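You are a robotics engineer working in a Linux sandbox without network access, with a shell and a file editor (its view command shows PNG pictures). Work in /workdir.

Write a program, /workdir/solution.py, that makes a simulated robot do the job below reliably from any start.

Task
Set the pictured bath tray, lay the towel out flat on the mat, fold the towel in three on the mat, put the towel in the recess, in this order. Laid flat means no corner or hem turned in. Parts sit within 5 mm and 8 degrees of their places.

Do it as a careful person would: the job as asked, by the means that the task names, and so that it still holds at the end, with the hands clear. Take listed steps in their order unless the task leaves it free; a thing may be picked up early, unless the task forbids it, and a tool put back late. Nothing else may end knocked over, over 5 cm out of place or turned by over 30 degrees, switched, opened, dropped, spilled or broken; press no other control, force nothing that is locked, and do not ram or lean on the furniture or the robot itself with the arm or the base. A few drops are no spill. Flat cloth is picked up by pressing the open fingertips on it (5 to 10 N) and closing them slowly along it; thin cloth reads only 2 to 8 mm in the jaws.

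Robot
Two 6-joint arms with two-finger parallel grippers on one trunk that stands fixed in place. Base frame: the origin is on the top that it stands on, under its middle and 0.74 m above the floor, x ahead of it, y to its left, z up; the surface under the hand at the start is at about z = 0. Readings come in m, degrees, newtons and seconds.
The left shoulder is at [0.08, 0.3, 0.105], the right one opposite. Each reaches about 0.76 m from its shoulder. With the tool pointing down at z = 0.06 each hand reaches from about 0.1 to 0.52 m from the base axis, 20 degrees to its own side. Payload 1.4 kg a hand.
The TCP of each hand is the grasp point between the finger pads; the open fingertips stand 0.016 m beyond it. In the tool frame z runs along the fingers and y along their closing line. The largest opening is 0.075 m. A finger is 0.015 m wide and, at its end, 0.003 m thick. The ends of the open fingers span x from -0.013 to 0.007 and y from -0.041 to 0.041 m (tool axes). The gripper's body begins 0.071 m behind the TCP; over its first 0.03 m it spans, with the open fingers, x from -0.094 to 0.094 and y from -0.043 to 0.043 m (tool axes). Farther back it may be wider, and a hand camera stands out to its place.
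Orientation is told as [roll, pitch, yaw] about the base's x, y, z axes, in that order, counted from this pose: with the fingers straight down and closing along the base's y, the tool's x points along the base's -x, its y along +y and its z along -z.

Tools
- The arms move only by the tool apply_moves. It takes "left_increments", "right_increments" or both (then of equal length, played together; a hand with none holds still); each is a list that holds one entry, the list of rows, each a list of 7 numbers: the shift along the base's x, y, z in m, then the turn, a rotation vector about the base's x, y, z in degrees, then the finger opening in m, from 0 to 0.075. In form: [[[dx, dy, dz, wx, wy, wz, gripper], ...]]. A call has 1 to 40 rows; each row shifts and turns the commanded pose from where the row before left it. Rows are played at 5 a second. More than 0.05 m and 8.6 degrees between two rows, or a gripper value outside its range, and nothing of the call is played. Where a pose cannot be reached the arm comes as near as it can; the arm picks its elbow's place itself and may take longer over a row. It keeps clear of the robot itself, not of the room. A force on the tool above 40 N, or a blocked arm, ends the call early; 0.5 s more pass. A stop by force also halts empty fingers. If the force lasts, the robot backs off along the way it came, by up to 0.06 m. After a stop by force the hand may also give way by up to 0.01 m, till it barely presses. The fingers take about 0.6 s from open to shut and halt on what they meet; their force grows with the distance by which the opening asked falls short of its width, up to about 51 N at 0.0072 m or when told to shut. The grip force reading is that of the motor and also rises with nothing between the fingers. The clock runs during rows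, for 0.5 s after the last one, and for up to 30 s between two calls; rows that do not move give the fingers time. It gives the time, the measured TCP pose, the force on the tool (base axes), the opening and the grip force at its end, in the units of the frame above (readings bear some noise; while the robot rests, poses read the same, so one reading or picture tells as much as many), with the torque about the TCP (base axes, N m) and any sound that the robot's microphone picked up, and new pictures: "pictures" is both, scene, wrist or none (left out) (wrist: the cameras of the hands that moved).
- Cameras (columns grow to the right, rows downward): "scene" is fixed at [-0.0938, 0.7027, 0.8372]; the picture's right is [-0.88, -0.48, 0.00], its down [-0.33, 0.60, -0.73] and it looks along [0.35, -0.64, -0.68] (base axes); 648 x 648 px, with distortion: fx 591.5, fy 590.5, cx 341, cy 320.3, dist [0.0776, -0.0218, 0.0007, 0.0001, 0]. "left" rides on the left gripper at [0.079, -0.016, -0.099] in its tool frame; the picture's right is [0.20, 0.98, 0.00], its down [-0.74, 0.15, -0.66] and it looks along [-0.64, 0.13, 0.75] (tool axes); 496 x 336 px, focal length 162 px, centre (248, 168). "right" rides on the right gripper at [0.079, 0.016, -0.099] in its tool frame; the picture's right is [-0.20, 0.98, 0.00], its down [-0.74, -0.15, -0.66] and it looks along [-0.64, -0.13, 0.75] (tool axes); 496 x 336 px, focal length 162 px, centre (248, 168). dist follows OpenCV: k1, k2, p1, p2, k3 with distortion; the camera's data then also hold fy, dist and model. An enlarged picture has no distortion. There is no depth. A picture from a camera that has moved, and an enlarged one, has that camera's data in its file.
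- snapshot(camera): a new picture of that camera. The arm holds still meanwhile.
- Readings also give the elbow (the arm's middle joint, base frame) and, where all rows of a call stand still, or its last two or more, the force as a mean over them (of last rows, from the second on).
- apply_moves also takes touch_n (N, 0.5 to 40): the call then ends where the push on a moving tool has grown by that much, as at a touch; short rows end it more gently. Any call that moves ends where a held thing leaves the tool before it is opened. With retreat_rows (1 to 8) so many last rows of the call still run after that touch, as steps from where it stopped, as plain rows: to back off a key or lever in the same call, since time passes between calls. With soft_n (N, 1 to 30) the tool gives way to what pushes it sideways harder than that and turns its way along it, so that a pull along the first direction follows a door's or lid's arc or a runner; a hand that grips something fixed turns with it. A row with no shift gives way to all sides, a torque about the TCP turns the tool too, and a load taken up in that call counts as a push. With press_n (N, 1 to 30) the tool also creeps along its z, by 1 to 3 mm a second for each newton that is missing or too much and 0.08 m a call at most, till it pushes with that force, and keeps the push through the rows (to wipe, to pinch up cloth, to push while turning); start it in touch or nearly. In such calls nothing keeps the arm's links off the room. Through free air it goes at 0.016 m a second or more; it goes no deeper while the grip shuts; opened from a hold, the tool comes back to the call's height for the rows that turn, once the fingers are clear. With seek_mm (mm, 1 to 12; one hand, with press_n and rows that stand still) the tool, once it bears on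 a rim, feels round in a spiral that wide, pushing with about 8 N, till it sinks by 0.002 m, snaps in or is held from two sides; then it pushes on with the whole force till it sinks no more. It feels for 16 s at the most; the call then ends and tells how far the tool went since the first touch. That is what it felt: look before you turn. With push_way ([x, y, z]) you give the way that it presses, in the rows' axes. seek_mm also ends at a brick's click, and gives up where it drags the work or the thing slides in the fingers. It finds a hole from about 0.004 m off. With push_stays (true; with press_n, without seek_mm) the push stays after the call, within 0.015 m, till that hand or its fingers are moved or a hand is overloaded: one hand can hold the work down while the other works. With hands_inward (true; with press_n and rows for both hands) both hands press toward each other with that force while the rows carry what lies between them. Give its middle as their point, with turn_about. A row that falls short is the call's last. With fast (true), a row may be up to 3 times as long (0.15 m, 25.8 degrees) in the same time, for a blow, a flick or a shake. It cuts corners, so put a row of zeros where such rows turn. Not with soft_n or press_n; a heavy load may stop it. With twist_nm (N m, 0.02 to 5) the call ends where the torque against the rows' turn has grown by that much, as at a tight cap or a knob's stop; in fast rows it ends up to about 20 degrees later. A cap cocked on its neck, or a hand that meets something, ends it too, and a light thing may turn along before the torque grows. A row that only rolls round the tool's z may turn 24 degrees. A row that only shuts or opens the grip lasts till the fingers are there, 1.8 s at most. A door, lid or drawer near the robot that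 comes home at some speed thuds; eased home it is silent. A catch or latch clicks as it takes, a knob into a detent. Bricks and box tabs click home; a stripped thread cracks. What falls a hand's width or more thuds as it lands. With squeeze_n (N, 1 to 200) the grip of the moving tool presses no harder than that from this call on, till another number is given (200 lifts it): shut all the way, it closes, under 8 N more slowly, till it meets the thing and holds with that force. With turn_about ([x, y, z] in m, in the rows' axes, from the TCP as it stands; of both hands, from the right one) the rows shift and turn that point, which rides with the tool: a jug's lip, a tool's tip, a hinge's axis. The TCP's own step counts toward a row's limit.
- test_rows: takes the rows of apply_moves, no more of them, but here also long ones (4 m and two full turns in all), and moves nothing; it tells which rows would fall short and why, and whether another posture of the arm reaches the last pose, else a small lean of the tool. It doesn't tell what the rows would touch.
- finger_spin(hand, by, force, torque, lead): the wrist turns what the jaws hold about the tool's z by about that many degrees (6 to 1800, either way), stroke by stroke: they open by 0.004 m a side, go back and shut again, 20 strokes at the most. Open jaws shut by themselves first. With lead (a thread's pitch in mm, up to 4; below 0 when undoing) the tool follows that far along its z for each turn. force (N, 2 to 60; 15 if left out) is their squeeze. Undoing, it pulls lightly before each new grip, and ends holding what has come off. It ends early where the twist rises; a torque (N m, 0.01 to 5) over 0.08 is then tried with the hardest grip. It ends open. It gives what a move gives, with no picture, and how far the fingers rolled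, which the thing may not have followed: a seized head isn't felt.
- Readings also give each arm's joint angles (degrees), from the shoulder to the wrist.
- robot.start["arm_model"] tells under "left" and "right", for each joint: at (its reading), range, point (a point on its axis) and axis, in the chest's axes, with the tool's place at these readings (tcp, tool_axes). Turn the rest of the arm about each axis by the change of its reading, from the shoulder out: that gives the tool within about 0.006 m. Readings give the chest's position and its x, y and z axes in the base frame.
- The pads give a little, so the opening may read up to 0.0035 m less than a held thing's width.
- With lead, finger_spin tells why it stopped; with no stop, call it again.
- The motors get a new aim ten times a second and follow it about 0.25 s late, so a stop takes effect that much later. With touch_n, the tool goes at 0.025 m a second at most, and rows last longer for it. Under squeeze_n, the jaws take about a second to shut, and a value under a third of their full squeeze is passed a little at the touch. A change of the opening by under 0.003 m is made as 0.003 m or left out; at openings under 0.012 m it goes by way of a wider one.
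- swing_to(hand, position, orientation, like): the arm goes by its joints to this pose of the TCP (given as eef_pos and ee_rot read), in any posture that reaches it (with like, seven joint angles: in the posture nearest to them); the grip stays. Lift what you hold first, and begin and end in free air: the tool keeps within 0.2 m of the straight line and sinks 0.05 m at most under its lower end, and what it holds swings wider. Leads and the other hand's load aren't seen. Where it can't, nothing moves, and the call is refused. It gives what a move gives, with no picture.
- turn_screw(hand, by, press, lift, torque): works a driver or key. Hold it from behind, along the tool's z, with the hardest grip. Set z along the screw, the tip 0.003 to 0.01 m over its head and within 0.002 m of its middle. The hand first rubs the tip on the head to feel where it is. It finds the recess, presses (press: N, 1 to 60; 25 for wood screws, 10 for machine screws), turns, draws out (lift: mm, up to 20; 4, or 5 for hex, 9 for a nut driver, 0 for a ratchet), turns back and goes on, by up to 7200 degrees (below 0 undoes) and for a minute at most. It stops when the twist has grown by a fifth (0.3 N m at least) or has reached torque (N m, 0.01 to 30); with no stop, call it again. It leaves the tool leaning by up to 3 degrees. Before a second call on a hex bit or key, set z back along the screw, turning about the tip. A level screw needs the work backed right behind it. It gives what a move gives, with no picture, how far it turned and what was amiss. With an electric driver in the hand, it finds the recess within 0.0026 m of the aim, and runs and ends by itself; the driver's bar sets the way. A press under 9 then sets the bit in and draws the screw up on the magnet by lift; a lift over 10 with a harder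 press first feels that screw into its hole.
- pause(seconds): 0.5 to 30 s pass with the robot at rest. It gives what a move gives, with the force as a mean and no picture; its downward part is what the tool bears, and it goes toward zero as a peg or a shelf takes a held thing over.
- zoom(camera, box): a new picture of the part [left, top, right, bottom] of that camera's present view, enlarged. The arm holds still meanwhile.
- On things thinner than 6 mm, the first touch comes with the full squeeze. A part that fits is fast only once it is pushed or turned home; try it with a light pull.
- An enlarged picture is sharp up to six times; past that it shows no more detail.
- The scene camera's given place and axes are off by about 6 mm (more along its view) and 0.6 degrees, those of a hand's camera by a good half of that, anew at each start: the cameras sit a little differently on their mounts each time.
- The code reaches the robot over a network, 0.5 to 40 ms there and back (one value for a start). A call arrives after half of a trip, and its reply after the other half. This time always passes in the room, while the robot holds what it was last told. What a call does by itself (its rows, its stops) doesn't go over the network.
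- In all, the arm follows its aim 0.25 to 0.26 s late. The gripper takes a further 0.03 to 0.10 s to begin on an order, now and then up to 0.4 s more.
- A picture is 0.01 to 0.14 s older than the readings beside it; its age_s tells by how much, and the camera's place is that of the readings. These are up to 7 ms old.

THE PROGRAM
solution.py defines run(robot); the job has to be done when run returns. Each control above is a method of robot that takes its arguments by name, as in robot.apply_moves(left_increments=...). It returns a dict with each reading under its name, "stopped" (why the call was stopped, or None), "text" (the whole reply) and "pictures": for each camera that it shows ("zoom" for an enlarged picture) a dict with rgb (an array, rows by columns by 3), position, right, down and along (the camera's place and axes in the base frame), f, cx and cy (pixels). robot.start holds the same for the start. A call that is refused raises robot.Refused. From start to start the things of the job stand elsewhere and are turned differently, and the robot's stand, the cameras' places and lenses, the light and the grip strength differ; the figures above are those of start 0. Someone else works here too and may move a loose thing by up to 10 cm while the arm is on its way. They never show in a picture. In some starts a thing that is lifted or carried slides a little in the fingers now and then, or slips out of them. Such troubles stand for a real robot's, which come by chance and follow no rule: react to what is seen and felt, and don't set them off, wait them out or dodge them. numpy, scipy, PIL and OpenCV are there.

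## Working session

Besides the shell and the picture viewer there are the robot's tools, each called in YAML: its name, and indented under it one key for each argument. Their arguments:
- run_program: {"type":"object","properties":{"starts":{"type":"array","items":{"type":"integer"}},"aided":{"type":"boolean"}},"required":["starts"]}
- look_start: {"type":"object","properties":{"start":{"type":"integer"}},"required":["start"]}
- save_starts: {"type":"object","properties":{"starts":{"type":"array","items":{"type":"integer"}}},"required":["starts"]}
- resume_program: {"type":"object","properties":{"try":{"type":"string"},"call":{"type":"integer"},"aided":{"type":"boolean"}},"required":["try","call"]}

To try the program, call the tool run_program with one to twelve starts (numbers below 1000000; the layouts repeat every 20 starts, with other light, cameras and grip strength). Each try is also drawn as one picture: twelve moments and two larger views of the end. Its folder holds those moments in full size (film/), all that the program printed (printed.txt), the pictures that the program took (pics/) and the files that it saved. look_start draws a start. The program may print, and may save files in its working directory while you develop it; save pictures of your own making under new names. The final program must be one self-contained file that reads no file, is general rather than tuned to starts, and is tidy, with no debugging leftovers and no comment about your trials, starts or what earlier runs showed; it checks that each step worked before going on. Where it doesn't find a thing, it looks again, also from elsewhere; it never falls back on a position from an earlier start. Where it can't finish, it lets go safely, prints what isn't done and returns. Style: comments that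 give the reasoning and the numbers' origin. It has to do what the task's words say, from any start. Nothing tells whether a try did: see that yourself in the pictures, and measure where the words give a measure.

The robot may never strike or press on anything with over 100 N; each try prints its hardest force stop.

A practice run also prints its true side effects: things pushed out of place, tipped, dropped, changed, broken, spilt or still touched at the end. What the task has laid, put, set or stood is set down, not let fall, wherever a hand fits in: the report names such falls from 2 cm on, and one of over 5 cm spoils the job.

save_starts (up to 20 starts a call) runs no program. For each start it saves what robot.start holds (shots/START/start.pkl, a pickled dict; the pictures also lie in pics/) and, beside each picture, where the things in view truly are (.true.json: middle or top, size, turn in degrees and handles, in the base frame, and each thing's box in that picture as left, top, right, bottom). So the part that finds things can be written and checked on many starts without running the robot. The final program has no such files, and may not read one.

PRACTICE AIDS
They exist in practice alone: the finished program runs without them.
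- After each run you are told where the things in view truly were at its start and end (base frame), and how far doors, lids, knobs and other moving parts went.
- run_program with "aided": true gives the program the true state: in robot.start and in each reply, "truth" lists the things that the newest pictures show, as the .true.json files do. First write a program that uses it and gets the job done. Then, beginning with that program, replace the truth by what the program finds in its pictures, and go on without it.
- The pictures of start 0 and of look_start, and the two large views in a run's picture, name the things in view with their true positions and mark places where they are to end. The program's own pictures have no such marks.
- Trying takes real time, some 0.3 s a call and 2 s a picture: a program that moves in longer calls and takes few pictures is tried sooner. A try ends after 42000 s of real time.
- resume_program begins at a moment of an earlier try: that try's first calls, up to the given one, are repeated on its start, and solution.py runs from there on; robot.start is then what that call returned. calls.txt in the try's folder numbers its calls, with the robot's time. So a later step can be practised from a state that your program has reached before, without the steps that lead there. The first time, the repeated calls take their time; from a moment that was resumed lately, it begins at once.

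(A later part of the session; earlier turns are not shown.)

```bash
cd /workdir; cat src/c_motion.py
```

```text
# ---------------------------------------------------------------- keeping clear

class Room:
    """What the arms must keep clear of."""

    def __init__(self, survey):
        self.survey = survey
        self.things = {}  # the tray's parts by name, as far as they have been found
        self.strangers = np.zeros((0, 4))  # balls round whatever else stands about

    def clearance(self, balls, but=()):
        """The least gap between the balls and the room, leaving out the things named."""
        points, tray = balls[:, :3], self.survey.tray
        local = apply(inverse(tray), points)
        # The scene camera's post rises between the arms.
        gaps = [card_clearance(points, tray), WALL_X - local[:, 0],
                np.hypot(np.maximum(points[:, 0] - 0.05, 0), points[:, 1]) - 0.05]
        if "table" not in but:
            gaps.append(points[:, 2])
        if "tray" not in but:
            gaps.append(solid_distance(abs(local) - np.r_[TRAY_HALF, TRAY_TOP]))
        least = (np.min(gaps, axis=0) - balls[:, 3]).min()
        low = balls[points[:, 2] - balls[:, 3] < 0.14]
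        if len(low):
            reach = low[:, :3].min(axis=0) - 0.11, low[:, :3].max(axis=0) + 0.11
            for name, thing in self.things.items():
                if name not in but and (thing.middle > reach[0]).all() and (thing.middle < reach[1]).all():
                    least = min(least, (thing.distance(low[:, :3]) - low[:, 3]).min())
            strangers = self.strangers[((self.strangers[:, :3] > reach[0]) & (self.strangers[:, :3] < reach[1])).all(axis=1)]
            if len(strangers):
                least = min(least, ball_gaps(low, strangers).min())
        return float(least)

    def note_strangers(self, views, spots):
        """Put balls round whatever else stands on these spots: what looks colourful from every side.

        White caps and labels pass for table, so a tall thing is taken to be as tall as a bottle."""
        tray = self.survey.tray
        known = [thing.corners() for thing in self.things.values()]
        known += [apply(tray, box_corners(*np.outer(TRAY_HALF, (-1, 1)), (0, TRAY_TOP))), apply(tray, CARD)]
        views = [view.without(known) for view in views]
        spots = spots[inside_rectangle(spots, self.survey.places[:3], TRAY_HALF) < -0.01]
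        for z, heights in ((0.01, [0.008]), (0.05, [0.03, 0.055, 0.078])):
            points, colourful, witnesses = spots + z * UP, True, 0
            old = self.strangers[np.isin(self.strangers[:, 2], heights)]
            for view in views:
                pixels = view.project(points)
                behind = apply(inverse(tray), view.on_plane(pixels, 0.0))
                shown = view.shows(pixels) & (view.depth(points) > 0.03) & (behind[:, 0] < WALL_X - 0.02)
                colourful = colourful & (~shown | (view.sample(pixels, view.looks(like_clutter)) > 0.3))
                witnesses = witnesses + shown
            # What was noted earlier stays only where these pictures don't show the place.
            stale = cdist(old[:, :2], points[witnesses >= 2, :2]).min(axis=1, initial=1) < 0.005
            points = points[colourful & (witnesses >= 2) & (card_clearance(points, tray) > 0.02)]
            for thing in self.things.values():
                points = points[thing.distance(points) > 0.012]
                stale |= thing.distance(old[:, :3] * [1, 1, 0]) < 0.012
            cells, counts = np.unique(np.round(points[:, :2] / 0.012), axis=0, return_counts=True)
            balls = [[*(0.012 * cell), height, 0.013] for cell in cells[counts > 2] for height in heights]
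            self.strangers = np.vstack([self.strangers[~np.isin(self.strangers[:, 2], heights)], old[~stale], *balls])


# ---------------------------------------------------------------- moving and looking

def paced(curves, step=0.035, turn=5.5 * DEG):
    """Paths of equal length along curves {arm: share -> posture}, easing in and out.

    The default steps leave room under a row's limits (0.05 m, 8.6 degrees) for the joints' lag."""
    def posture(curve, share):
        q = curve(share)
        if q is None:
            raise Trouble("a pose on the way is out of reach")
        return q

    shares, costs = np.linspace(0, 1, 13), np.full(12, 1e-6)
    for arm, curve in curves.items():
        tools = [arm.chain(posture(curve, share))[0] for share in shares]
        costs = np.maximum(costs, [max(norm(b[:3, 3] - a[:3, 3]) / step, norm(rotvec(b[:3, :3] @ a[:3, :3].T)) / turn)
                                   for a, b in zip(tools, tools[1:])])
    count = math.ceil(costs.sum() + (1.5 if costs.sum() > 0.3 else 0))
    rows = np.arange(count) + 0.5
    speeds = np.minimum(1, np.minimum(rows / 1.2, (count - rows) / 1.8))
    shares = np.interp(np.cumsum(speeds) / speeds.sum(), np.r_[0, np.cumsum(costs)] / costs.sum(), shares)
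    return {arm: [posture(curve, share) for share in shares] for arm, curve in curves.items()}


def straight(arm, goal, start=None):
    """The curve that takes the hand along a straight line."""
    start = arm.hand() if start is None else start
    return lambda share: arm.solve(between(start, goal, share), margin=0.0)


def tips_at(place, axes):
    """The pose with the middle of the fingertips at this place."""
    return pose(place - TIP * axes[:, 2], axes)


def tips_of(tool):
    return apply(tool, [0, 0, TIP])


def bearing_edge(tilt):
    """The point of the fingertips (tool frame) that bears on a level top; a lean brings their edge down."""
    return np.array([0.006 * np.clip(tilt / (14 * DEG), -1, 1), 0, TIP])


def leaning(arm, tool):
    """The posture for a pose, with the fingers leant about their tips as little as reach needs:
    outward when far or high, inward when close to the arm's foot."""
    tips = tips_of(tool)

    def leant(angle):
        q = arm.solve(tips_at(tips, rot(angle * level(arm.bearing(tips) - 90 * DEG)) @ tool[:3, :3]), 4.5 * DEG)
        return q if q is not None and arm.own_gap(q) > 0 else None

    angles = np.radians(sorted(range(-48, 84, 6), key=abs))
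    enough = next((angle for angle in angles if leant(angle) is not None), None)
    if enough is None:
        return None
    for step in np.sign(enough) * np.radians([3, 1.5, 0.75, 0.4, 0.2]) if enough else ():
        if leant(enough - step) is not None:
            enough -= step
    return leant(enough)


def through(arm, poses):
    """The curve on which the fingertips go straight from each pose to the next."""
    def posture(share):
        k = min(int(share * (len(poses) - 1)), len(poses) - 2)
        part, (a, b) = share * (len(poses) - 1) - k, poses[k:k + 2]
        return leaning(arm, tips_at(tips_of(a) + part * (tips_of(b) - tips_of(a)), between(a, b, part)[:3, :3]))
    return posture


def by_joints(start, goal):
    return lambda share: start + share * (goal - start)


class Rig:
    """Both arms with their cameras, and what is known of the room."""

    def __init__(self, robot):
        self.robot = robot
        self.arms = self.left, self.right = [Arm(name, robot.start) for name in ("left", "right")]
        self.survey = self.room = None
        self.casts = {arm: [] for arm in self.arms}
        self.lookouts = {arm: self.list_lookouts(arm) for arm in self.arms}

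    def other(self, arm):
        return self.left if arm is self.right else self.right

    def call(self, control, **arguments):
        try:
            return getattr(self.robot, control)(**arguments)
        except self.robot.Refused as refusal:
            raise Trouble(f"the robot refused {control}: {refusal}") from refusal

    def play(self, paths, grips=None, rest=0, **options):
        """Run paths {arm: postures}, with openings {arm: one a row}; returns why it stopped, or None."""
        grips = {arm: list((grips or {}).get(arm, [arm.grip])) for arm in paths}
        count = max(len(rows) for rows in [*paths.values(), *grips.values()]) + rest
        commands = {arm: arm.aims(path) for arm, path in paths.items()}
        for arm in paths:
            commands[arm] += commands[arm][-1:] * (count + 1 - len(commands[arm]))
            grips[arm] += grips[arm][-1:] * (count - len(grips[arm]))
        row = 0
        while row < count:  # halve the rows that reversing joints have made too long
            steps = np.array([arm.rows(commands[arm][row:row + 2], [0])[0] for arm in paths])
            if max(np.linalg.norm(steps[:, :3], axis=1) / 0.049) < 1 > max(np.linalg.norm(steps[:, 3:6], axis=1) / 8.4):
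                row += 1
                continue
            for arm in paths:
                commands[arm].insert(row + 1, (commands[arm][row] + commands[arm][row + 1]) / 2)
                grips[arm].insert(row, grips[arm][row])
            count += 1
        for first in range(0, count, 40):
            rows = {arm: arm.rows(commands[arm][first:first + 41], grips[arm][first:first + 40]) for arm in paths}
            before = {arm: arm.q for arm in paths}
            reply = self.call("apply_moves", **options,
                              **{arm.name + "_increments": [np.array(rows[arm]).tolist()] for arm in paths})
            for arm in self.arms:
                arm.read(reply)
            # The guard against self-collision cuts rows short without stopping the call.
            short = any(float(way) > 0.003 for way in re.findall(r"short by ([\d.]+) m", reply["text"]))
            stopped = reply["stopped"] or ("cut short by the robot's guard" if short else None)
            for arm in paths:
                arm.grip = rows[arm][-1][6]
                arm.margin = min(arm.margin + 0.005 * short, 0.015)
                arm.anchor(before[arm], None if stopped or "press_n" in options else commands[arm][first:first + 41])
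            if stopped:
                return stopped
        return None

    def move(self, paths, grips=None, rest=0, **options):
        """As `play`, for moves that nothing should stop."""
        stopped = self.play(paths, grips, rest, **options)
        if stopped:
            raise Trouble(f"a move was {stopped}")

    def set_grip(self, widths, rest=0, **options):
        self.move({arm: [] for arm in widths}, {arm: [width] for arm, width in widths.items()}, rest, **options)

    def slide(self, goals, step=0.035, rest=0):
        """Take the hands {arm: pose} there along straight lines."""
        self.move(paced({arm: straight(arm, goal) for arm, goal in goals.items()}, step), rest=rest)

    def sweep(self, keys, step=0.03, grips=None, **options):
        """Take the fingertips through poses {arm: [pose, ...]}, leaning the hands as reach needs."""
        self.move(paced({arm: through(arm, [arm.hand(), *poses]) for arm, poses in keys.items()}, step), grips, **options)

    def settle(self, goals, within=0.001):
        """Work off what friction has left of the way to the poses."""
        for _ in range(3):
            off = {arm: arm.solve(goal, margin=0.0) for arm, goal in goals.items()
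                   if norm(arm.hand()[:3, 3] - goal[:3, 3]) > within}
            off = {arm: by_joints(arm.q, q) for arm, q in off.items() if q is not None}
            if off:
                self.move(paced(off), rest=1)

    def gap(self, arm, q, width=None, load=(), beside=None, near=()):
        """The arm's clearance in a posture, also from its own foot and the other arm.

        `load` are points that ride with the tool, `beside` is the other arm's posture, and
        `near` names what fingers and load are meant to come close to."""
        tool, other, links = arm.hand(q), self.other(arm), arm.links_as_balls(q)
        finger = FINGER_SKIN + [0, (arm.width if width is None else width) / 2, 0]
        fingers = as_balls(apply(tool, np.vstack([finger, finger * [1, -1, 1], *load])))
        body = np.vstack([as_balls(apply(tool, BODY_SKIN)), links])
        to_other = ball_gaps(np.vstack([fingers, body]), other.bulk(other.q if beside is None else beside)).min()
        # The guard keeps the arms up to 20 mm farther apart than these balls do.
        return min(self.room.clearance(fingers, near), self.room.clearance(body), arm.own_gap(q),
                   to_other - 0.022 - arm.margin)

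    def route(self, arm, goal, **options):
        """Postures to pass on the way to a goal, and the least clearance on that way."""
        def leaning_back(q, angle):  # raises the hand and draws it in
            return q - [0, angle * DEG, 0, 0, 0, 0]

        # Near its ends a way cannot be clearer than the ends themselves.
        ends = [self.gap(arm, q, **options) for q in (arm.q, goal)]
        best = (-math.inf, None)
        for up, down in ((0, 0), (0, 12), (12, 0), (15, 15), (30, 30), (45, 45)):
            stops = [arm.q] + [leaning_back(arm.q, up)] * (up > 0) + [leaning_back(goal, down)] * (down > 0) + [goal]
            way = [a + share * (b - a) for a, b in zip(stops, stops[1:])
                   for share in np.linspace(0, 1, 2 + int(abs(b - a).max() / (4 * DEG)))]
            least = min(self.gap(arm, q, **options) for q in way)
            if least > best[0]:
                best = (least, stops)
            if least > min(0.025, min(ends) - 0.003):
                break
        return best[1], best[0] - min(0.0, *ends)

    def travel(self, arm, goal, grip=None, rest=0, **options):
        """Go to a posture through free air."""
        stops, least = self.route(arm, goal, width=max(arm.width, grip or 0), **options)
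        if least < -0.003:
            raise Trouble(f"the {arm.name} arm has no clear way")
        path = [q for a, b in zip(stops, stops[1:]) for q in paced({arm: by_joints(a, b)})[arm]]
        # The fingers wait till the hand has left whatever it stood over.
        self.move({arm: path}, None if grip is None else {arm: [arm.grip] * (len(path) // 2) + [grip] * 3}, rest)

    def travel_together(self, goals, grip=None):
        """Take one or both arms to postures {arm: goal}, at once where that way is clear."""
        if len(goals) == 2:
            paths = paced({arm: by_joints(arm.q, goal) for arm, goal in goals.items()})
            if all(self.gap(arm, q, FULL_OPEN, beside=beside) > 0.015
                   for arm in goals for q, beside in zip(paths[arm], paths[self.other(arm)])):
                return self.move(paths, None if grip is None else {arm: [grip] for arm in goals})
        for arm in sorted(goals, key=lambda arm: -self.route(arm, goals[arm])[1]):
            self.travel(arm, goals[arm], grip)

    def view(self, arm, picture):
        """A hand camera's picture, with both arms masked out."""
        view = View(picture, arm.camera(), self.casts[arm])
        for solid in hand_solids(arm.width):
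            view.hide(apply(arm.hand(), solid))
        other = self.other(arm)
        view.hide_balls(np.vstack([other.bulk(other.q), arm.links_as_balls(arm.q)[6:], other.base, arm.base]))
        return view

    def look(self, arm, covers=()):
        """A picture from where the hand is; if it shows tray or mat, it also feeds the calibration.

        `covers` are convex solids that may hide these, besides the room's things and the towel."""
        picture = self.call("snapshot", camera=arm.name)["pictures"][arm.name]
        arm.read_pose(camera_pose(picture) @ inverse(arm.mount), arm.q)  # the arm may have crept on
        view = self.view(arm, picture)
        if self.survey:
            clear = view.without([*covers, *(thing.corners() for thing in self.room.things.values())])
            clear.hidden[cv2.dilate(view.looks(like_towel), np.ones((5, 5))) > 0.5] = 1
            view.frame, view.fitted = self.survey.locate(clear, arm, arm.q)
        return view

    def look_closer(self, arm, view, points):
        """An enlargement of the part of the last picture that holds these points."""
        pixels = view.project(points)
        low, high = pixels.min(axis=0), pixels.max(axis=0)
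        size = view.size * np.clip(((high - low) / view.size).max(), 1 / 5, 1)
        corner = np.clip((low + high - size) / 2, 0, view.size - size)
        reply = self.call("zoom", camera=arm.name, box=[int(edge) for edge in (*corner, *(corner + size))])
        return self.view(arm, reply["pictures"]["zoom"]).at(view.frame)

    @staticmethod
    def list_lookouts(arm):
        """Postures with the hand above everything on the table, and their cameras' poses."""
        grid = itertools.product([0], (-25, -10, 5, 20, 35, 50), (40, 58, 76, 94, 112), (30, 55, 80),
                                 (40, 65, 90, 115, 140), (-110, -75, -40, 0, 40, 75, 110))
        postures = np.radians(list(grid))
        tools = np.array([arm.chain(q)[0] for q in postures])
        cameras = tools @ arm.mount
        keep = (np.minimum(tools[:, 2, 3], cameras[:, 2, 3]) > 0.145) & (cameras[:, 2, 2] < -0.3)
        return postures[keep], cameras[keep]

    def lookout(self, arm, points, distance, elevation, earlier=()):
        """The posture that best shows the points: from about this distance and elevation,
        from other sides than the earlier views, and without a long way to go."""
        postures, cameras = self.lookouts[arm]
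        blank = View({"rgb": np.zeros((336, 496, 3)), "f": 162, "cx": 248, "cy": 168}, arm.mount)
        for solid in hand_solids(AJAR):
            blank.hide(solid, 0.008)
        blank = blank.at(np.eye(4))
        options, scores = [], []
        for swing in arm.bearing(points.mean(axis=0)) + np.radians(np.arange(-60, 61, 15)):
            frames = pose(arm.foot, rot(swing * UP)) @ pose(-arm.foot) @ cameras
            sights = points - frames[:, None, :3, 3]
            ranges = np.linalg.norm(sights, axis=2)
            pixels = blank.project(sights @ frames[:, :3, :3])
            shown = blank.shows(pixels) * above(np.minimum(pixels, blank.size - pixels).min(axis=2), 14, 8)
            worth = shown * np.exp(-((np.arcsin(-sights[..., 2] / ranges) - elevation) / (35 * DEG)) ** 2
                                   - (np.log(ranges / distance) / 0.8) ** 2)
            novelty = 1.0
            for view in earlier:
                old = (points - view.eye) / np.linalg.norm(points - view.eye, axis=1, keepdims=True)
                parallax = np.linalg.norm(sights / ranges[..., None] - old, axis=2)
                novelty = np.where(view.shows(view.project(points)), 0.6 * np.minimum(novelty, parallax / 0.6 + 0.05), novelty)
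            options.append(postures + [arm.signs[0] * swing, 0, 0, 0, 0, 0])
            scores.append((worth * novelty).mean(axis=1) * shown.mean(axis=1)
                          * np.exp(-0.12 * abs(options[-1] - arm.q).max(axis=1)))
        options, scores, other = np.vstack(options), np.concatenate(scores), self.other(arm)
        best = (0.0, None)
        for k in np.argsort(-scores)[:400]:
            if scores[k] <= best[0]:
                break
            if self.gap(arm, options[k], FULL_OPEN) > 0.035:
                rays = points + np.linspace(0.1, 1, 12)[:, None, None] * (arm.camera(options[k])[:3, 3] - points)
                blocked = (card_clearance(rays, self.survey.tray) < 0).any(axis=0)
                arms = np.vstack([other.bulk(other.q), arm.links_as_balls(options[k])[6:]])
                blocked |= (ball_gaps(as_balls(rays.reshape(-1, 3)), arms) < 0.005).reshape(12, len(points), -1).any(axis=(0, 2))
                best = max(best, (scores[k] * (1 - blocked.mean()) ** 3, k), key=lambda entry: entry[0])
        if best[1] is None:
            raise Trouble(f"the {arm.name} arm has no place to look from")
        return options[best[1]]

    def look_at(self, arm, points, distance, elevation, earlier=()):
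        self.travel(arm, self.lookout(arm, points, distance, elevation, earlier), AJAR, rest=1)
        return self.look(arm)


# The cameras look down from 0.47 m in these postures (degrees), with the hands above the card.
OVERVIEW = {"left": (12, -10, 76, 80, 65, 110), "right": (45, -10, 76, 80, 115, -110)}


def find_workplace(rig):
    """Find tray and mat, and calibrate both arms against them."""
    rig.move(paced({arm: by_joints(arm.q, arm.q - np.radians([0, 25, 0, 0, 0, 0])) for arm in rig.arms}))
    views = []
    for outward_turn in (0, 30, 60):
        goals = {arm: np.radians(OVERVIEW[arm.name]) - [outward_turn * DEG, 0, 0, 0, 0, 0] for arm in rig.arms}
        rig.move(paced({arm: by_joints(arm.q, q) for arm, q in goals.items()}), rest=1)
        scene = rig.call("snapshot", camera="scene")["pictures"]["scene"]
        views += [View(scene, camera_pose(scene))] + [rig.look(arm) for arm in rig.arms]
        tray = find_rectangle(views, like_wood, TRAY_HALF, TRAY_TOP)
        mat = find_rectangle(views, like_mat, np.full(2, MAT_HALF), 0.0)
        if tray is None or mat is None:
            continue
        survey = Survey(rig.arms, tray, mat)
        if any([survey.locate(view.at(arm.camera()), arm, arm.q)[1] for arm, view in zip(rig.arms, views[-2:])]):
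            rig.survey, rig.room = survey, Room(survey)
            return
    raise Trouble("tray and mat were not found")


def calibrate(rig, arm, points):
    """Look at points on tray or mat from three sides in working postures."""
    views = []
    for _ in range(6):
        views.append(rig.look_at(arm, points, 0.22, 55 * DEG, views))
        if sum(view.fitted for view in views) == 3:
            return
    raise Trouble(f"the {arm.name} camera does not recognise tray or mat")
```

```bash
cd /workdir; sed -n 1,222p src/b_vision.py
```

```text
# ---------------------------------------------------------------- pictures

BALL = np.array([unit(way) for way in itertools.product((-1, 0, 1), repeat=3) if any(way)])


class View:
    """A picture with the pose of its camera and a mask of what the own hand hides."""

    def __init__(self, picture, frame, casts=None):
        """`casts` collects the table's hue as this camera has shown it so far."""
        self.frame = frame
        self.rgb = np.asarray(picture["rgb"])
        self.size = np.array(self.rgb.shape[1::-1])
        self.focal = np.array([picture["f"], picture.get("fy", picture["f"])])
        self.centre = np.array([picture["cx"], picture["cy"]])
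        self.dist = picture.get("dist")
        self.smooth = cv2.GaussianBlur(self.rgb.astype(np.float32), (0, 0), 0.7)
        self.white = self.find_white([] if casts is None else casts)
        self.hidden = np.zeros(self.rgb.shape[:2], np.float32)
        self.fitted = False  # whether tray or mat have confirmed the pose
        self.maps = {}

    def find_white(self, casts):
        """The table's colour: its hue is the commonest bright and nearly grey one, and stays
        with the camera; its brightness follows each picture's exposure."""
        pixels = self.smooth[::3, ::3].reshape(-1, 3)
        pixels = pixels[(pixels.max(axis=1) < 245) & (pixels[:, 1] > 110)]
        hues = tint(pixels, np.ones(3))[:, :2]
        counts, reds, blues = np.histogram2d(*hues.T, (30, 34), ((-0.1, 0.2), (-0.32, 0.02)), weights=pixels[:, 1] ** 3)
        red, blue = np.unravel_index(ndimage.gaussian_filter(counts, 1.2).argmax(), counts.shape)
        if counts.any() and len(casts) < 7:
            casts.append([reds[red] + 0.005, blues[blue] + 0.005])
        red, blue = np.median(casts, axis=0) if casts else (0.04, -0.14)
        table = pixels[np.linalg.norm(hues - [red, blue], axis=1) < 0.04, 1]
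        green = np.clip(np.percentile(table, 65), 150, 220) if len(table) > 200 else 178.0
        return (green + 6) * np.exp([red, 0, blue]) - 6

    def at(self, frame):
        other = copy.copy(self)
        other.frame = frame
        return other

    @property
    def eye(self):
        return self.frame[:3, 3]

    def depth(self, points):
        return (np.asarray(points) - self.eye) @ self.frame[:3, 2]

    def project(self, points):
        local = (np.asarray(points) - self.eye) @ self.frame[:3, :3]
        flat = local[..., :2] / np.maximum(local[..., 2:], 1e-3)
        if self.dist is not None:  # the tangential terms are below a tenth of a pixel
            square = np.minimum(np.sum(flat * flat, axis=-1, keepdims=True), 1.5)
            flat = flat * (1 + square * (self.dist[0] + square * (self.dist[1] + square * self.dist[4])))
        return flat * self.focal + self.centre

    def on_plane(self, pixels, z):
        """Where the pixels' rays meet a level plane (for cameras without distortion)."""
        flat = (np.asarray(pixels, float) - self.centre) / self.focal
        rays = np.concatenate([flat, np.ones_like(flat[..., :1])], axis=-1) @ self.frame[:3, :3].T
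        return self.eye + rays * (z - self.eye[2]) / np.minimum(rays[..., 2:], -1e-3)

    def sample(self, pixels, image=None):
        image = self.smooth if image is None else image
        grid = np.clip(pixels - 0.5, -9, 9999).astype(np.float32).reshape(-1, pixels.shape[-2], 2)
        values = cv2.remap(image, grid, None, cv2.INTER_LINEAR, borderMode=cv2.BORDER_REPLICATE)
        return values.reshape(pixels.shape[:-1] + image.shape[2:])

    def shows(self, pixels):
        inside = ((pixels > 1) & (pixels < self.size - 1)).all(axis=-1)
        return inside & (self.sample(pixels, self.hidden) < 0.1)

    def hide(self, points, rim=0.002):
        """Mask a convex solid, with a rim for the error of its place."""
        if self.depth(points).min() > 0.005:
            hull = cv2.convexHull(np.clip(self.project(points) - 0.5, -9999, 9999).round().astype(np.int32))
            cv2.fillConvexPoly(self.hidden, hull, 1.0)
            thickness = 2 * rim * self.focal[0] / self.depth(points).mean()
            cv2.polylines(self.hidden, [hull], True, 1.0, max(1, round(thickness)))

    def hide_balls(self, balls):
        for *centre, radius in balls:
            if self.depth(centre) > 1.3 * radius:
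                self.hide(centre + radius * BALL)

    def tint(self, pixels):
        return tint(self.sample(pixels), self.white)

    def looks(self, likeness):
        """How much each pixel looks like a material."""
        if likeness not in self.maps:
            self.maps[likeness] = likeness(tint(self.smooth, self.white)).astype(np.float32)
        return self.maps[likeness]

    def without(self, solids):
        """A copy in which these convex solids are masked too."""
        other = copy.copy(self)
        other.hidden = self.hidden.copy()
        for points in solids:
            other.hide(points)
        return other

    def telling(self, pixels):
        """Where the colour says something: not hidden, not burnt out, and not as dark as a motor."""
        colours = self.sample(pixels)
        return self.shows(pixels) & (colours.max(axis=-1) < 250) & (colours[..., 1] > 0.3 * self.white[1])


def tint(rgb, white):
    """Log red/green, log blue/green and log brightness against the table's colour; then the raw green.

    The first two hardly change in shadow or with the camera's colour cast."""
    red, green, blue = np.moveaxis(np.log((rgb + 6.0) / (white + 6.0)), -1, 0)
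    return np.stack([red - green, blue - green, green, rgb[..., 1]], axis=-1)


def above(value, limit, softness):
    return np.clip((value - limit) / (2 * softness) + 0.5, 0, 1)


def warmth(t):
    return t[..., 0] - t[..., 1]


def lightness(t):
    return t[..., 2]


def blueness(t):
    """Log blue/green, less the yellowness that shadows have here."""
    return t[..., 1] - 0.1 * np.minimum(t[..., 2], 0)


# How much a tint looks like each material, from 0 to 1. The limits lie between the tints that
# these materials and their usual backgrounds have in light and in shade.

def like_wood(t):
    return above(warmth(t), 0.35, 0.12) * above(t[..., 0], 0.0, 0.05)


def like_mat(t):
    return above(-t[..., 0], 0.17, 0.06) * above(-t[..., 1], -0.16, 0.05)


def like_towel(t):
    return above(t[..., 1], 0.17, 0.06) * above(t[..., 1] - t[..., 0], 0.26, 0.08)


def like_teal(t):
    return above(-t[..., 0], 0.42, 0.12) * above(t[..., 1] - 0.4 * t[..., 0], 0.05, 0.08)


def like_green(t):
    return above(-t[..., 0], 0.3, 0.08) * above(-t[..., 1] + 0.3 * t[..., 0], 0.02, 0.07)


def like_purple(t):
    return above(t[..., 0], 0.12, 0.06) * above(t[..., 1], 0.18, 0.1)


def like_card(t):
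    return above(t[..., 0], 0.11, 0.04) * above(-t[..., 1], 0.25, 0.08) * above(-t[..., 2], 0.2, 0.15)


def like_soap(t):
    yellow = above(-blueness(t), 0.11, 0.05) * above(t[..., 2] - t[..., 1], -0.6, 0.2)
    burnt_out = above(t[..., 3], 243, 7)
    return np.maximum(yellow, burnt_out) * above(t[..., 0], -0.2, 0.05) * above(-t[..., 0] - 0.25 * t[..., 1], -0.06, 0.03)


def like_slate(t):
    cool = blueness(t) - t[..., 0]
    grey_blue = above(cool, 0.09, 0.04) * above(-blueness(t), -0.24, 0.04) * above(t[..., 0], -0.3, 0.06)
    return np.maximum(grey_blue, like_black(t))


def like_black(t):
    return above(-t[..., 2], 1.0, 0.3) * above(-abs(t[..., 0]), -0.25, 0.08) * above(-t[..., 1], -0.2, 0.08)


def like_pale(t):
    return above(-np.hypot(t[..., 0], blueness(t)), -0.14, 0.05) * above(t[..., 2], -0.9, 0.25)


def like_clutter(t):
    """Any colour but those of the grey table and of the blue strip that the robot stands on."""
    strip = np.hypot(t[..., 0] + 0.15, blueness(t) - 0.28)
    return above(np.minimum(np.hypot(t[..., 0], blueness(t)), strip), 0.2, 0.04)


def table_grid(x_range, y_range, step):
    """Points on the table; the first index runs along x, the second along y."""
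    x, y = np.meshgrid(np.arange(*x_range, step), np.arange(*y_range, step), indexing="ij")
    return np.stack([x, y, np.zeros_like(x)], axis=-1)


# ---------------------------------------------------------------- fitting models to edges

# A kind of edge is a function of the tints inside and outside it. It gives how well they fit,
# and whether the picture gets brighter (1), darker (-1) or changes in any way (0) going outward.

def wood_ends(inner, outer):
    return (warmth(inner) > 0.2) & (warmth(inner) > warmth(outer) + 0.13), 0


def wood_darkens(inner, outer):
    return warmth(inner) > 0.2, -1


def hollow_ends(inner, outer):
    return (warmth(inner) > 0.15) & (warmth(outer) > 0.15), 1


def mat_ends(inner, outer):
    return (inner[..., 0] < -0.12) & (outer[..., 0] > inner[..., 0] + 0.06), 0


@functools.cache
def material_ends(likeness):
    def kind(inner, outer):
        inside = likeness(inner)
```

```bash
cd /workdir; cat src/d_things.py; cat src/g_main.py; cat dev/rec.py dev/e8.py
```

```text
# ---------------------------------------------------------------- the tray's parts

def ring(half_x, half_y, corner, z, count=24):
    """Points round a rectangle with rounded corners, which is a circle where they meet."""
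    turn = (np.arange(count) + 0.5) * 2 * math.pi / count
    ways = np.column_stack([np.cos(turn), np.sin(turn), 0 * turn])
    return np.sign(ways) * [half_x - corner, half_y - corner, 0] + corner * ways + z * UP


def along_outline(points, step):
    """Points at equal steps round a closed outline, and for each the index of its segment."""
    closed = np.vstack([points, points[:1]])
    lengths = np.r_[0, np.cumsum(np.linalg.norm(np.diff(closed, axis=0), axis=1))]
    places = np.arange(step / 2, lengths[-1], step)
    return (np.column_stack([np.interp(places, lengths, axis) for axis in closed.T]),
            np.searchsorted(lengths, places) - 1)


class Thing:
    """A part of the tray: a stack of prisms, with its frame in the middle of its foot.

    Each piece is (half length, half width, corner radius, top bevel, bottom, top) in mm and its
    material. `mark` numbers the piece whose colour tells it best from everything else."""

    def __init__(self, name, pieces, mark=0):
        self.name, self.frame = name, None
        self.sizes = np.array([piece[:-1] for piece in pieces]) / 1000
        self.materials = [piece[-1] for piece in pieces]
        self.half, self.height = self.sizes[0, :2], self.sizes[-1, -1]
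        self.round = self.sizes[0, 0] == self.sizes[0, 2]
        self.levels = self.sizes[:, 4:].mean(axis=1)
        self.mark, self.mark_material = self.levels[mark] * UP, self.materials[mark]
        self.hulls = [np.vstack([ring(x - inset, y - inset, corner - inset, z) for inset, z in
                                 ((0, low), (0, high - 1.5 * bevel), (bevel, high))])
                      for x, y, corner, bevel, low, high in self.sizes]
        self.skin = np.vstack([along_outline(ring(*self.sizes[0, :3], z), 0.012)[0]
                               for z in np.linspace(0, self.height, 2 + int(self.height / 0.025))])

    @property
    def middle(self):
        return apply(self.frame, self.height / 2 * UP)

    def corners(self, frame=None):
        return apply(self.frame if frame is None else frame, np.vstack(self.hulls))

    def distance(self, points):
        local = apply(inverse(self.frame), points)
        x, y, corner = self.sizes[0, :3]
        return solid_distance(np.stack([solid_distance(abs(local[..., :2]) - [x - corner, y - corner]) - corner,
                                        abs(local[..., 2] - self.height / 2) - self.height / 2], axis=-1))

    def pieces_in(self, view, frame):
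        """For each piece, from the farthest to the nearest: its number and its outline in 3D and in pixels."""
        pieces = []
        for k in np.argsort(-abs(self.levels - apply(inverse(frame), view.eye)[2])):
            pixels = view.project(apply(frame, self.hulls[k])).astype(np.float32)
            order = cv2.convexHull(pixels, returnPoints=False)[:, 0]
            pieces.append((k, self.hulls[k][order], pixels[order]))
        return pieces

    def match(self, frame, views):
        """How well the pictures show it at this pose (1 at best, about 0 for nothing), and how
        many of them show the place. Its pieces must have their colours, and a halo must not."""
        score = weights = shown = 0.0
        middle = apply(frame, self.height / 2 * UP)
        for view in views:
            if view.depth(middle) < 0.02 + self.height / 2:
                continue
            pieces = self.pieces_in(view, frame)
            halo = int(np.clip(0.008 * view.focal[0] / view.depth(middle), 3, 12))
            pixels = np.vstack([outline for _, _, outline in pieces])
            low = np.clip(pixels.min(axis=0) - halo - 1, 0, view.size).astype(int)
            high = np.clip(pixels.max(axis=0) + halo + 2, 0, view.size).astype(int)
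            if (high - low).min() < 2:
                continue
            window = np.s_[low[1]:high[1], low[0]:high[0]]
            drawn, clear = np.zeros((high - low)[::-1], np.uint8), view.hidden[window] < 0.1
            for k, _, outline in pieces:
                cv2.fillConvexPoly(drawn, np.round((outline - low - 0.5) * 4).astype(np.int32), int(k) + 1, shift=2)
            share = np.sum((drawn > 0) & clear) / max(cv2.contourArea(cv2.convexHull(pixels)), 1)
            shown += min(share, 1)
            for likeness in set(self.materials):
                own = np.array([False] + [material is likeness for material in self.materials])[drawn]
                around = cv2.dilate(own.astype(np.uint8), np.ones((3, 3)), iterations=halo) * (drawn == 0) * clear
                colours, area = view.looks(likeness)[window], np.sum(own & clear)
                weight = min(share, 1) * area / (area + 25)
                inside = colours[own & clear].sum() / max(area, 1)
                if likeness is like_pale:  # the table is pale too, so this can only speak against it
                    score += 0.6 * weight * min(inside - 0.7, 0)
                else:
                    score += weight * (inside - 0.7 * np.sum(colours * around) / max(around.sum(), 1))
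                    weights += weight
        return score / max(weights, 0.5), shown

    def edges(self, view, frame_of, x):
        """The visible outlines of its pieces, as `fit_edges` wants them."""
        frame = frame_of(x)
        pieces = self.pieces_in(view, frame)
        scale = view.focal[0] / view.depth(apply(frame, self.height / 2 * UP))
        points, normals, kinds = [], [], []
        for i, (k, outline, pixels) in enumerate(pieces):
            samples, segments = along_outline(outline, max(2.5 / scale, 0.002))
            ways = (np.roll(pixels, -1, axis=0) - pixels)[segments]
            free = [all(cv2.pointPolygonTest(nearer, tuple(map(float, pixel)), True) < -1.5
                        for _, _, nearer in pieces[i + 1:]) for pixel in view.project(apply(frame, samples))]
            points.append(samples[free])
            normals.append((ways[:, ::-1] * [1, -1] / (np.linalg.norm(ways, axis=1, keepdims=True) + 1e-9))[free])
            kinds += [material_ends(self.materials[k])] * sum(free)
        points = np.vstack(points)
        return (view, lambda x: view.project(apply(frame_of(x), points)), np.vstack(normals), np.array(kinds),
                view.focal[0] / np.maximum(view.depth(apply(frame, points)), 0.03))

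    def fit(self, frame, views, sigma, axes=None):
        """Its pose fitted to its outlines, and the share of them that was found.

        sigma: how far it may be shifted along and turned about each of `axes` (else the base's)."""
        axes = np.eye(3) if axes is None else axes
        middle = frame @ pose(self.height / 2 * UP)

        def frame_of(x):
            return nudged(middle, np.r_[axes @ x[:3], axes @ x[3:]]) @ pose(-self.height / 2 * UP)

        views = [view for view in views if view.depth(self.corners(frame)).min() > 0.02]
        x, _, seen, found = fit_edges(lambda x: [self.edges(view, frame_of, x) for view in views],
                                      np.diag(np.square(sigma)))
        return frame_of(x), found / max(seen, 15)

    def confirm(self, frame, views):
        """Its pose refitted as it rests on something level, and a score that nears 2 when colours
        and outlines both agree. The other things and the backgrounds stay under 1."""
        frame, share = self.fit(frame, views, [0.004, 0.004, 0.0007, 0.003, 0.003, 7 * DEG])
        match, shown = self.match(frame, views)
        # A likeness that is half hidden, or in one picture of several only, counts for less.
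        return frame, (match + share) * min(1.0, 0.4 + shown / len(views))

    def search(self, views, spots, fallen=False):
        """Its best pose, upright or on its side, with its mark over one of these spots; and the score."""
        if fallen:
            turns = [rot(yaw * DEG * UP) @ rot([90 * DEG, 0, 0]) for yaw in range(0, 360, 20)]
        else:
            turns = [rot(yaw * DEG * UP) for yaw in ([0] if self.round else range(0, 180, 20))]
        marks = spots + (self.half[1] if fallen else self.mark[2]) * UP
        votes, voters = 0.0, 0.3
        for view in views:
            pixels = view.project(marks[:, None] + 0.007 * BALL[::3])
            shown = view.shows(pixels) & (view.depth(marks) > 0.02)[:, None]
            votes = votes + (shown * view.sample(pixels, view.looks(self.mark_material))).mean(axis=1)
            voters = voters + shown.mean(axis=1)
        votes, found = votes / voters, []
        while len(found) < 20 and (votes.max() > 0.25 or not found):
            mark = marks[votes.argmax()]
            votes = np.where(np.linalg.norm(marks - mark, axis=1) < 0.028, -1, votes)
            found.append(self.climb([pose(mark - turn @ self.mark, turn) for turn in turns], views, 0.008))
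        found = [self.climb([frame], views, 0.003)[0] for frame, _ in sorted(found, key=lambda entry: -entry[1])[:4]]
        return max((self.confirm(frame, views) for frame in found), key=lambda entry: entry[1])

    def search_leaning(self, views):
        """Its best pose near the last known one, tipped any way about its foot; and the score."""
        foot = self.frame[:3, 3]
        frames = [pose(foot + [0, 0, z], rot(tilt * DEG * level(way * DEG))) @ pose(-foot) @ self.frame
                  for tilt in range(10, 60, 10) for way in range(0, 360, 30) for z in (-0.01, 0, 0.01)]
        frames = sorted(frames, key=lambda frame: -self.match(frame, views)[0])[:4]
        frames = [self.fit(self.climb([frame], views, 0.004)[0], views, [0.004] * 3 + [5 * DEG] * 3)[0] for frame in frames]
        return max((self.confirm(frame, views) for frame in frames), key=lambda entry: entry[1])

    def search_slid(self, expected, view, hand):
        """Its best pose after it has slid or turned between the fingers, and the share of outline found."""
        axes, pivot = hand[:3, :3][:, [0, 2, 1]], hand[:3, 3]
        along, across = expected[:3, 2], np.cross(expected[:3, 2], axes[:, 2])
        frames = [pose(pivot, rot(turn * DEG * axes[:, 2])) @ pose(z * along + x * across - pivot) @ expected
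                  for turn in range(-48, 49, 6) for z in np.arange(-0.016, 0.009, 0.004) for x in (-0.005, 0, 0.005)]
        frames = sorted(frames, key=lambda frame: -self.match(frame, [view])[0])[:7]
        fits = [self.fit(frame, [view], [0.002] * 3 + [DEG, DEG, 3 * DEG], axes) for frame in frames]
        return max(fits, key=lambda fit: fit[1] + 0.5 * self.match(fit[0], [view])[0])

    def climb(self, frames, views, step, axes=None):
        """From the best of these poses, shift it along the first two axes (else the base's) and
        turn it about the third for as long as the match gets better."""
        first, second, third = (np.eye(3) if axes is None else axes).T
        best = (frames[0], -math.inf)
        for _ in range(7):
            better = max(((frame, self.match(frame, views)[0]) for frame in frames), key=lambda entry: entry[1])
            if better[1] <= best[1]:
                break
            best, mark = better, apply(better[0], self.mark)
            frames = [shifted(best[0], step * way) for way in (first, -first, second, -second)]
            if not self.round or abs(best[0][:3, 2] @ third) < 0.5:
                frames += [pose(mark, rot(side * 25 * step * third)) @ pose(-mark) @ best[0] for side in (-1, 1)]
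        return best


def bottle(name, body, mark):
    # The white bottle's label shows only by its orange rims, whose inner edges lie 1 mm inside it.
    low, high = (19.7, 41.5) if body is like_pale else (18.7, 43)
    return Thing(name, [(15, 15, 15, 0, 0, low, body), (15, 15, 15, 0, low, high, like_pale),
                        (15, 15, 15, 3, high, 71, body), (12, 12, 12, 1.4, 71, 88, like_black)], mark)


def tray_parts():
    """The parts in the order of the card. Sizes and colours were taken from enlarged pictures."""
    return [bottle("mouthwash", like_teal, 2), bottle("lotion", like_pale, 3), bottle("bath oil", like_purple, 2),
            Thing("tub", [(20, 20, 20, 0, 0, 24.5, like_card), (20, 20, 20, 0, 24.5, 54.5, like_pale),
                          (20, 20, 20, 0, 54.5, 65.5, like_card), (18.3, 18.3, 18.3, 0, 65.5, 74, like_card),
                          (16, 16, 16, 0, 74, 76, like_pale)], 2),
            Thing("lid", [(20.5, 20.5, 20.5, 0.5, 0, 18, like_green)]),
            Thing("dish", [(36, 25, 6, 0.5, 0, 18, like_slate)]),
            Thing("soap", [(27.5, 17.5, 5, 1.6, 0, 21, like_soap)])]


# ---------------------------------------------------------------- the job

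def attempt(step, *arguments, tries=1):
    """Run a step, again if it fails, and tell whether it was done. A useless picture can also break a fit."""
    for _ in range(tries):
        try:
            step(*arguments)
            return True
        except (Trouble, ValueError, cv2.error) as trouble:
            print(f"Trouble: {trouble}.")
            note('FAILED', traceback.format_exc() if not isinstance(trouble, Trouble) else trouble)
    return False


def calibrate_over(rig, arm, frame, x_range, y_range):
    """Calibrate an arm over a patch of tray or mat, with the other one out of the way."""
    rig.travel(rig.other(arm), np.radians(REST[rig.other(arm).name]))
    calibrate(rig, arm, apply(frame, table_grid(x_range, y_range, 0.09).reshape(-1, 3)))


def set_tray(setter):
    """Put the parts in, in the card's order, till a look over the tray shows them all in place."""
    for _ in range(3):
        attempt(setter.review)
        missing = setter.missing()
        if not missing:
            return
        for thing in missing:
            if not attempt(setter.put, thing):
                setter.free_hand()


def run(robot):
    rig = Rig(robot)
    if not attempt(find_workplace, rig, tries=2):
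        print("Not done: anything, as tray and mat were not found.")
        return
    setter, handler = TraySetter(rig), TowelHandler(rig)
    attempt(calibrate_over, rig, setter.arm, rig.survey.tray, (-0.14, 0.15), (-0.09, 0.1), tries=2)
    set_tray(setter)
    note('TRAY DONE', setter.placed)
    attempt(calibrate_over, rig, rig.other(setter.arm), rig.survey.mat, (-0.18, 0.19), (-0.25, 0), tries=2)
    towel_done = attempt(handler.work)
    handler.let_go()
    note('TOWEL DONE', towel_done)
    attempt(rig.travel, rig.left, np.radians(REST["left"]))
    set_tray(setter)  # the hands have passed close by the parts since
    for arm in rig.arms:
        attempt(rig.travel, arm, np.radians(REST[arm.name]))
    undone = [f"the {thing.name} is not in its place" for thing in setter.missing()]
    undone += [] if towel_done else ["the towel does not lie folded in the recess"]
    print("Not done: " + "; ".join(undone) + "." if undone else "The tray is set and the folded towel lies in its recess.")
# ---------------- dev harness
import pickle,time,traceback
np.set_printoptions(precision=3,suppress=True,linewidth=170)
LOG=[];TRUTH={};NOTES=[];T0=time.time();CLOCK=[0.0]
class Rec:
    def __init__(s,r):
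        s.r=r;s.start=r.start;s.Refused=r.Refused;s.n=0
        s.keep('start',{},r.start)
    def keep(s,name,kw,rep):
        for t in rep.get('truth') or []: TRUTH[t['name']]=dict(t,seen=len(LOG))
        CLOCK[0]=rep.get('time_s',CLOCK[0])
        d={k:v for k,v in rep.items() if k!='pictures'}
        d['pictures']={c:dict(p,rgb=cv2.imencode('.png',np.asarray(p['rgb'])[...,::-1])[1].tobytes()) for c,p in (rep.get('pictures') or {}).items()}
        LOG.append((name,kw,d,time.time()-T0))
    def __getattr__(s,name):
        def call(**kw):
            rep=getattr(s.r,name)(**kw);s.keep(name,kw,rep);return rep
        return call
def note(*a):
    line=f'[{len(LOG)-1} {CLOCK[0]:.0f}s] '+' '.join(str(x) for x in a);NOTES.append(line)
def save_log(extra=None):
    pickle.dump(dict(log=LOG,extra=extra),open('log.pkl','wb'));open('notes.txt','w').write('\n'.join(NOTES)+'\n')
def layout(robot):
    p=np.r_[robot.start['left_eef_pos'],robot.start['right_eef_pos'],robot.start['pictures']['scene']['position']]
    return int(np.argmin(np.abs(np.array(KEYS)-p).sum(axis=1)))
NAMES={'mouthwash':'mouthwash bottle','lotion':'lotion bottle','bath oil':'bath oil bottle','tub':'cotton bud tub','lid':'tub lid','dish':'soap dish','soap':'soap bar'}
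def to_survey(rig):
    rec=TRUTH['recess'];return rig.survey.tray@inverse(flat_pose(rec['top'][0],rec['top'][1],(rec['yaw']+90)*DEG)@pose([0,-RECESS_Y,0]))
def err(rig,thing,frame):
    t=TRUTH.get(NAMES[thing.name])
    if not t or 'recess' not in TRUTH: return '?'
    e=(apply(frame,thing.height/2*UP)-apply(to_survey(rig),t['centre']))*1000
    return f"err({e[0]:.0f},{e[1]:.0f},{e[2]:.0f}) tilt {math.acos(min(1,frame[2,2]))/DEG:.0f}/{t['tilt']}"+('' if thing.round else f" yaw {wrap(heading(frame[:3,0])-heading(to_survey(rig)[:3,0])-t['yaw']*DEG,math.pi)/DEG:.0f}")+(f" old{len(LOG)-1-t['seen']}" if len(LOG)-1-t['seen']>2 else '')
SPREAD=dict(rounds=10,area=.968,short=.018,slack=1.)
FOLD=dict(off=.008,less=.025,z=.013,tolerances=(.012,.016))
CARRY=dict(inset=.012,opening=.045,slope=12,z=.012)
def towel_truth(rig):
    t=TRUTH.get('towel')
    if not t or 'recess' not in TRUTH: return ''
    return f"| open {t['lies_open']} top {t['top_z']} "+' '.join('(%.0f,%.0f,%.0f)'%tuple(c*1000) for c in apply(to_survey(rig),t['own_corners']))
def state(rig,t):
    r=LOG[-1][2]
    note(t,*[f"{a.name[0]}: tip{(tips_of(a.hand())*1000).round()} F{r.get(a.name+'_ft_force')} w{a.width}" for a in rig.arms if a.grip<.07 and a.grip!=AJAR])
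def peek(rig,tag):
    p=rig.robot.start['pictures']['scene'];v=View(p,camera_pose(p));c=sum(tips_of(a.hand()) for a in rig.arms)/2;c[2]/=2
    u=v.project(c);h=min(324,max(54,.24*p['f']/v.depth(c)));u=np.clip(u,h,648-h)
    rig.robot.zoom(camera='scene',box=[int(u[0]-h),int(u[1]-h),int(u[0]+h),int(u[1]+h)]);note('PEEK',tag)
    if tag in('folded','opened','lifted'):
        a=rig.right;rig.look_closer(a,View(rig.robot.start['pictures'][a.name],a.camera()),tips_of(a.hand())+.06*BALL)
job=run
def run(robot):
    lay=layout(robot);robot=Rec(robot);note(lay)
    FOLD.update(off=[.004,.008,.012][lay%3])
    CARRY.update(slope=[12,20,0,12][lay%4])
    try: job(robot)
    except Exception: note(traceback.format_exc());print(traceback.format_exc()[-200:])
    print(round(CLOCK[0]))
    save_log()
```

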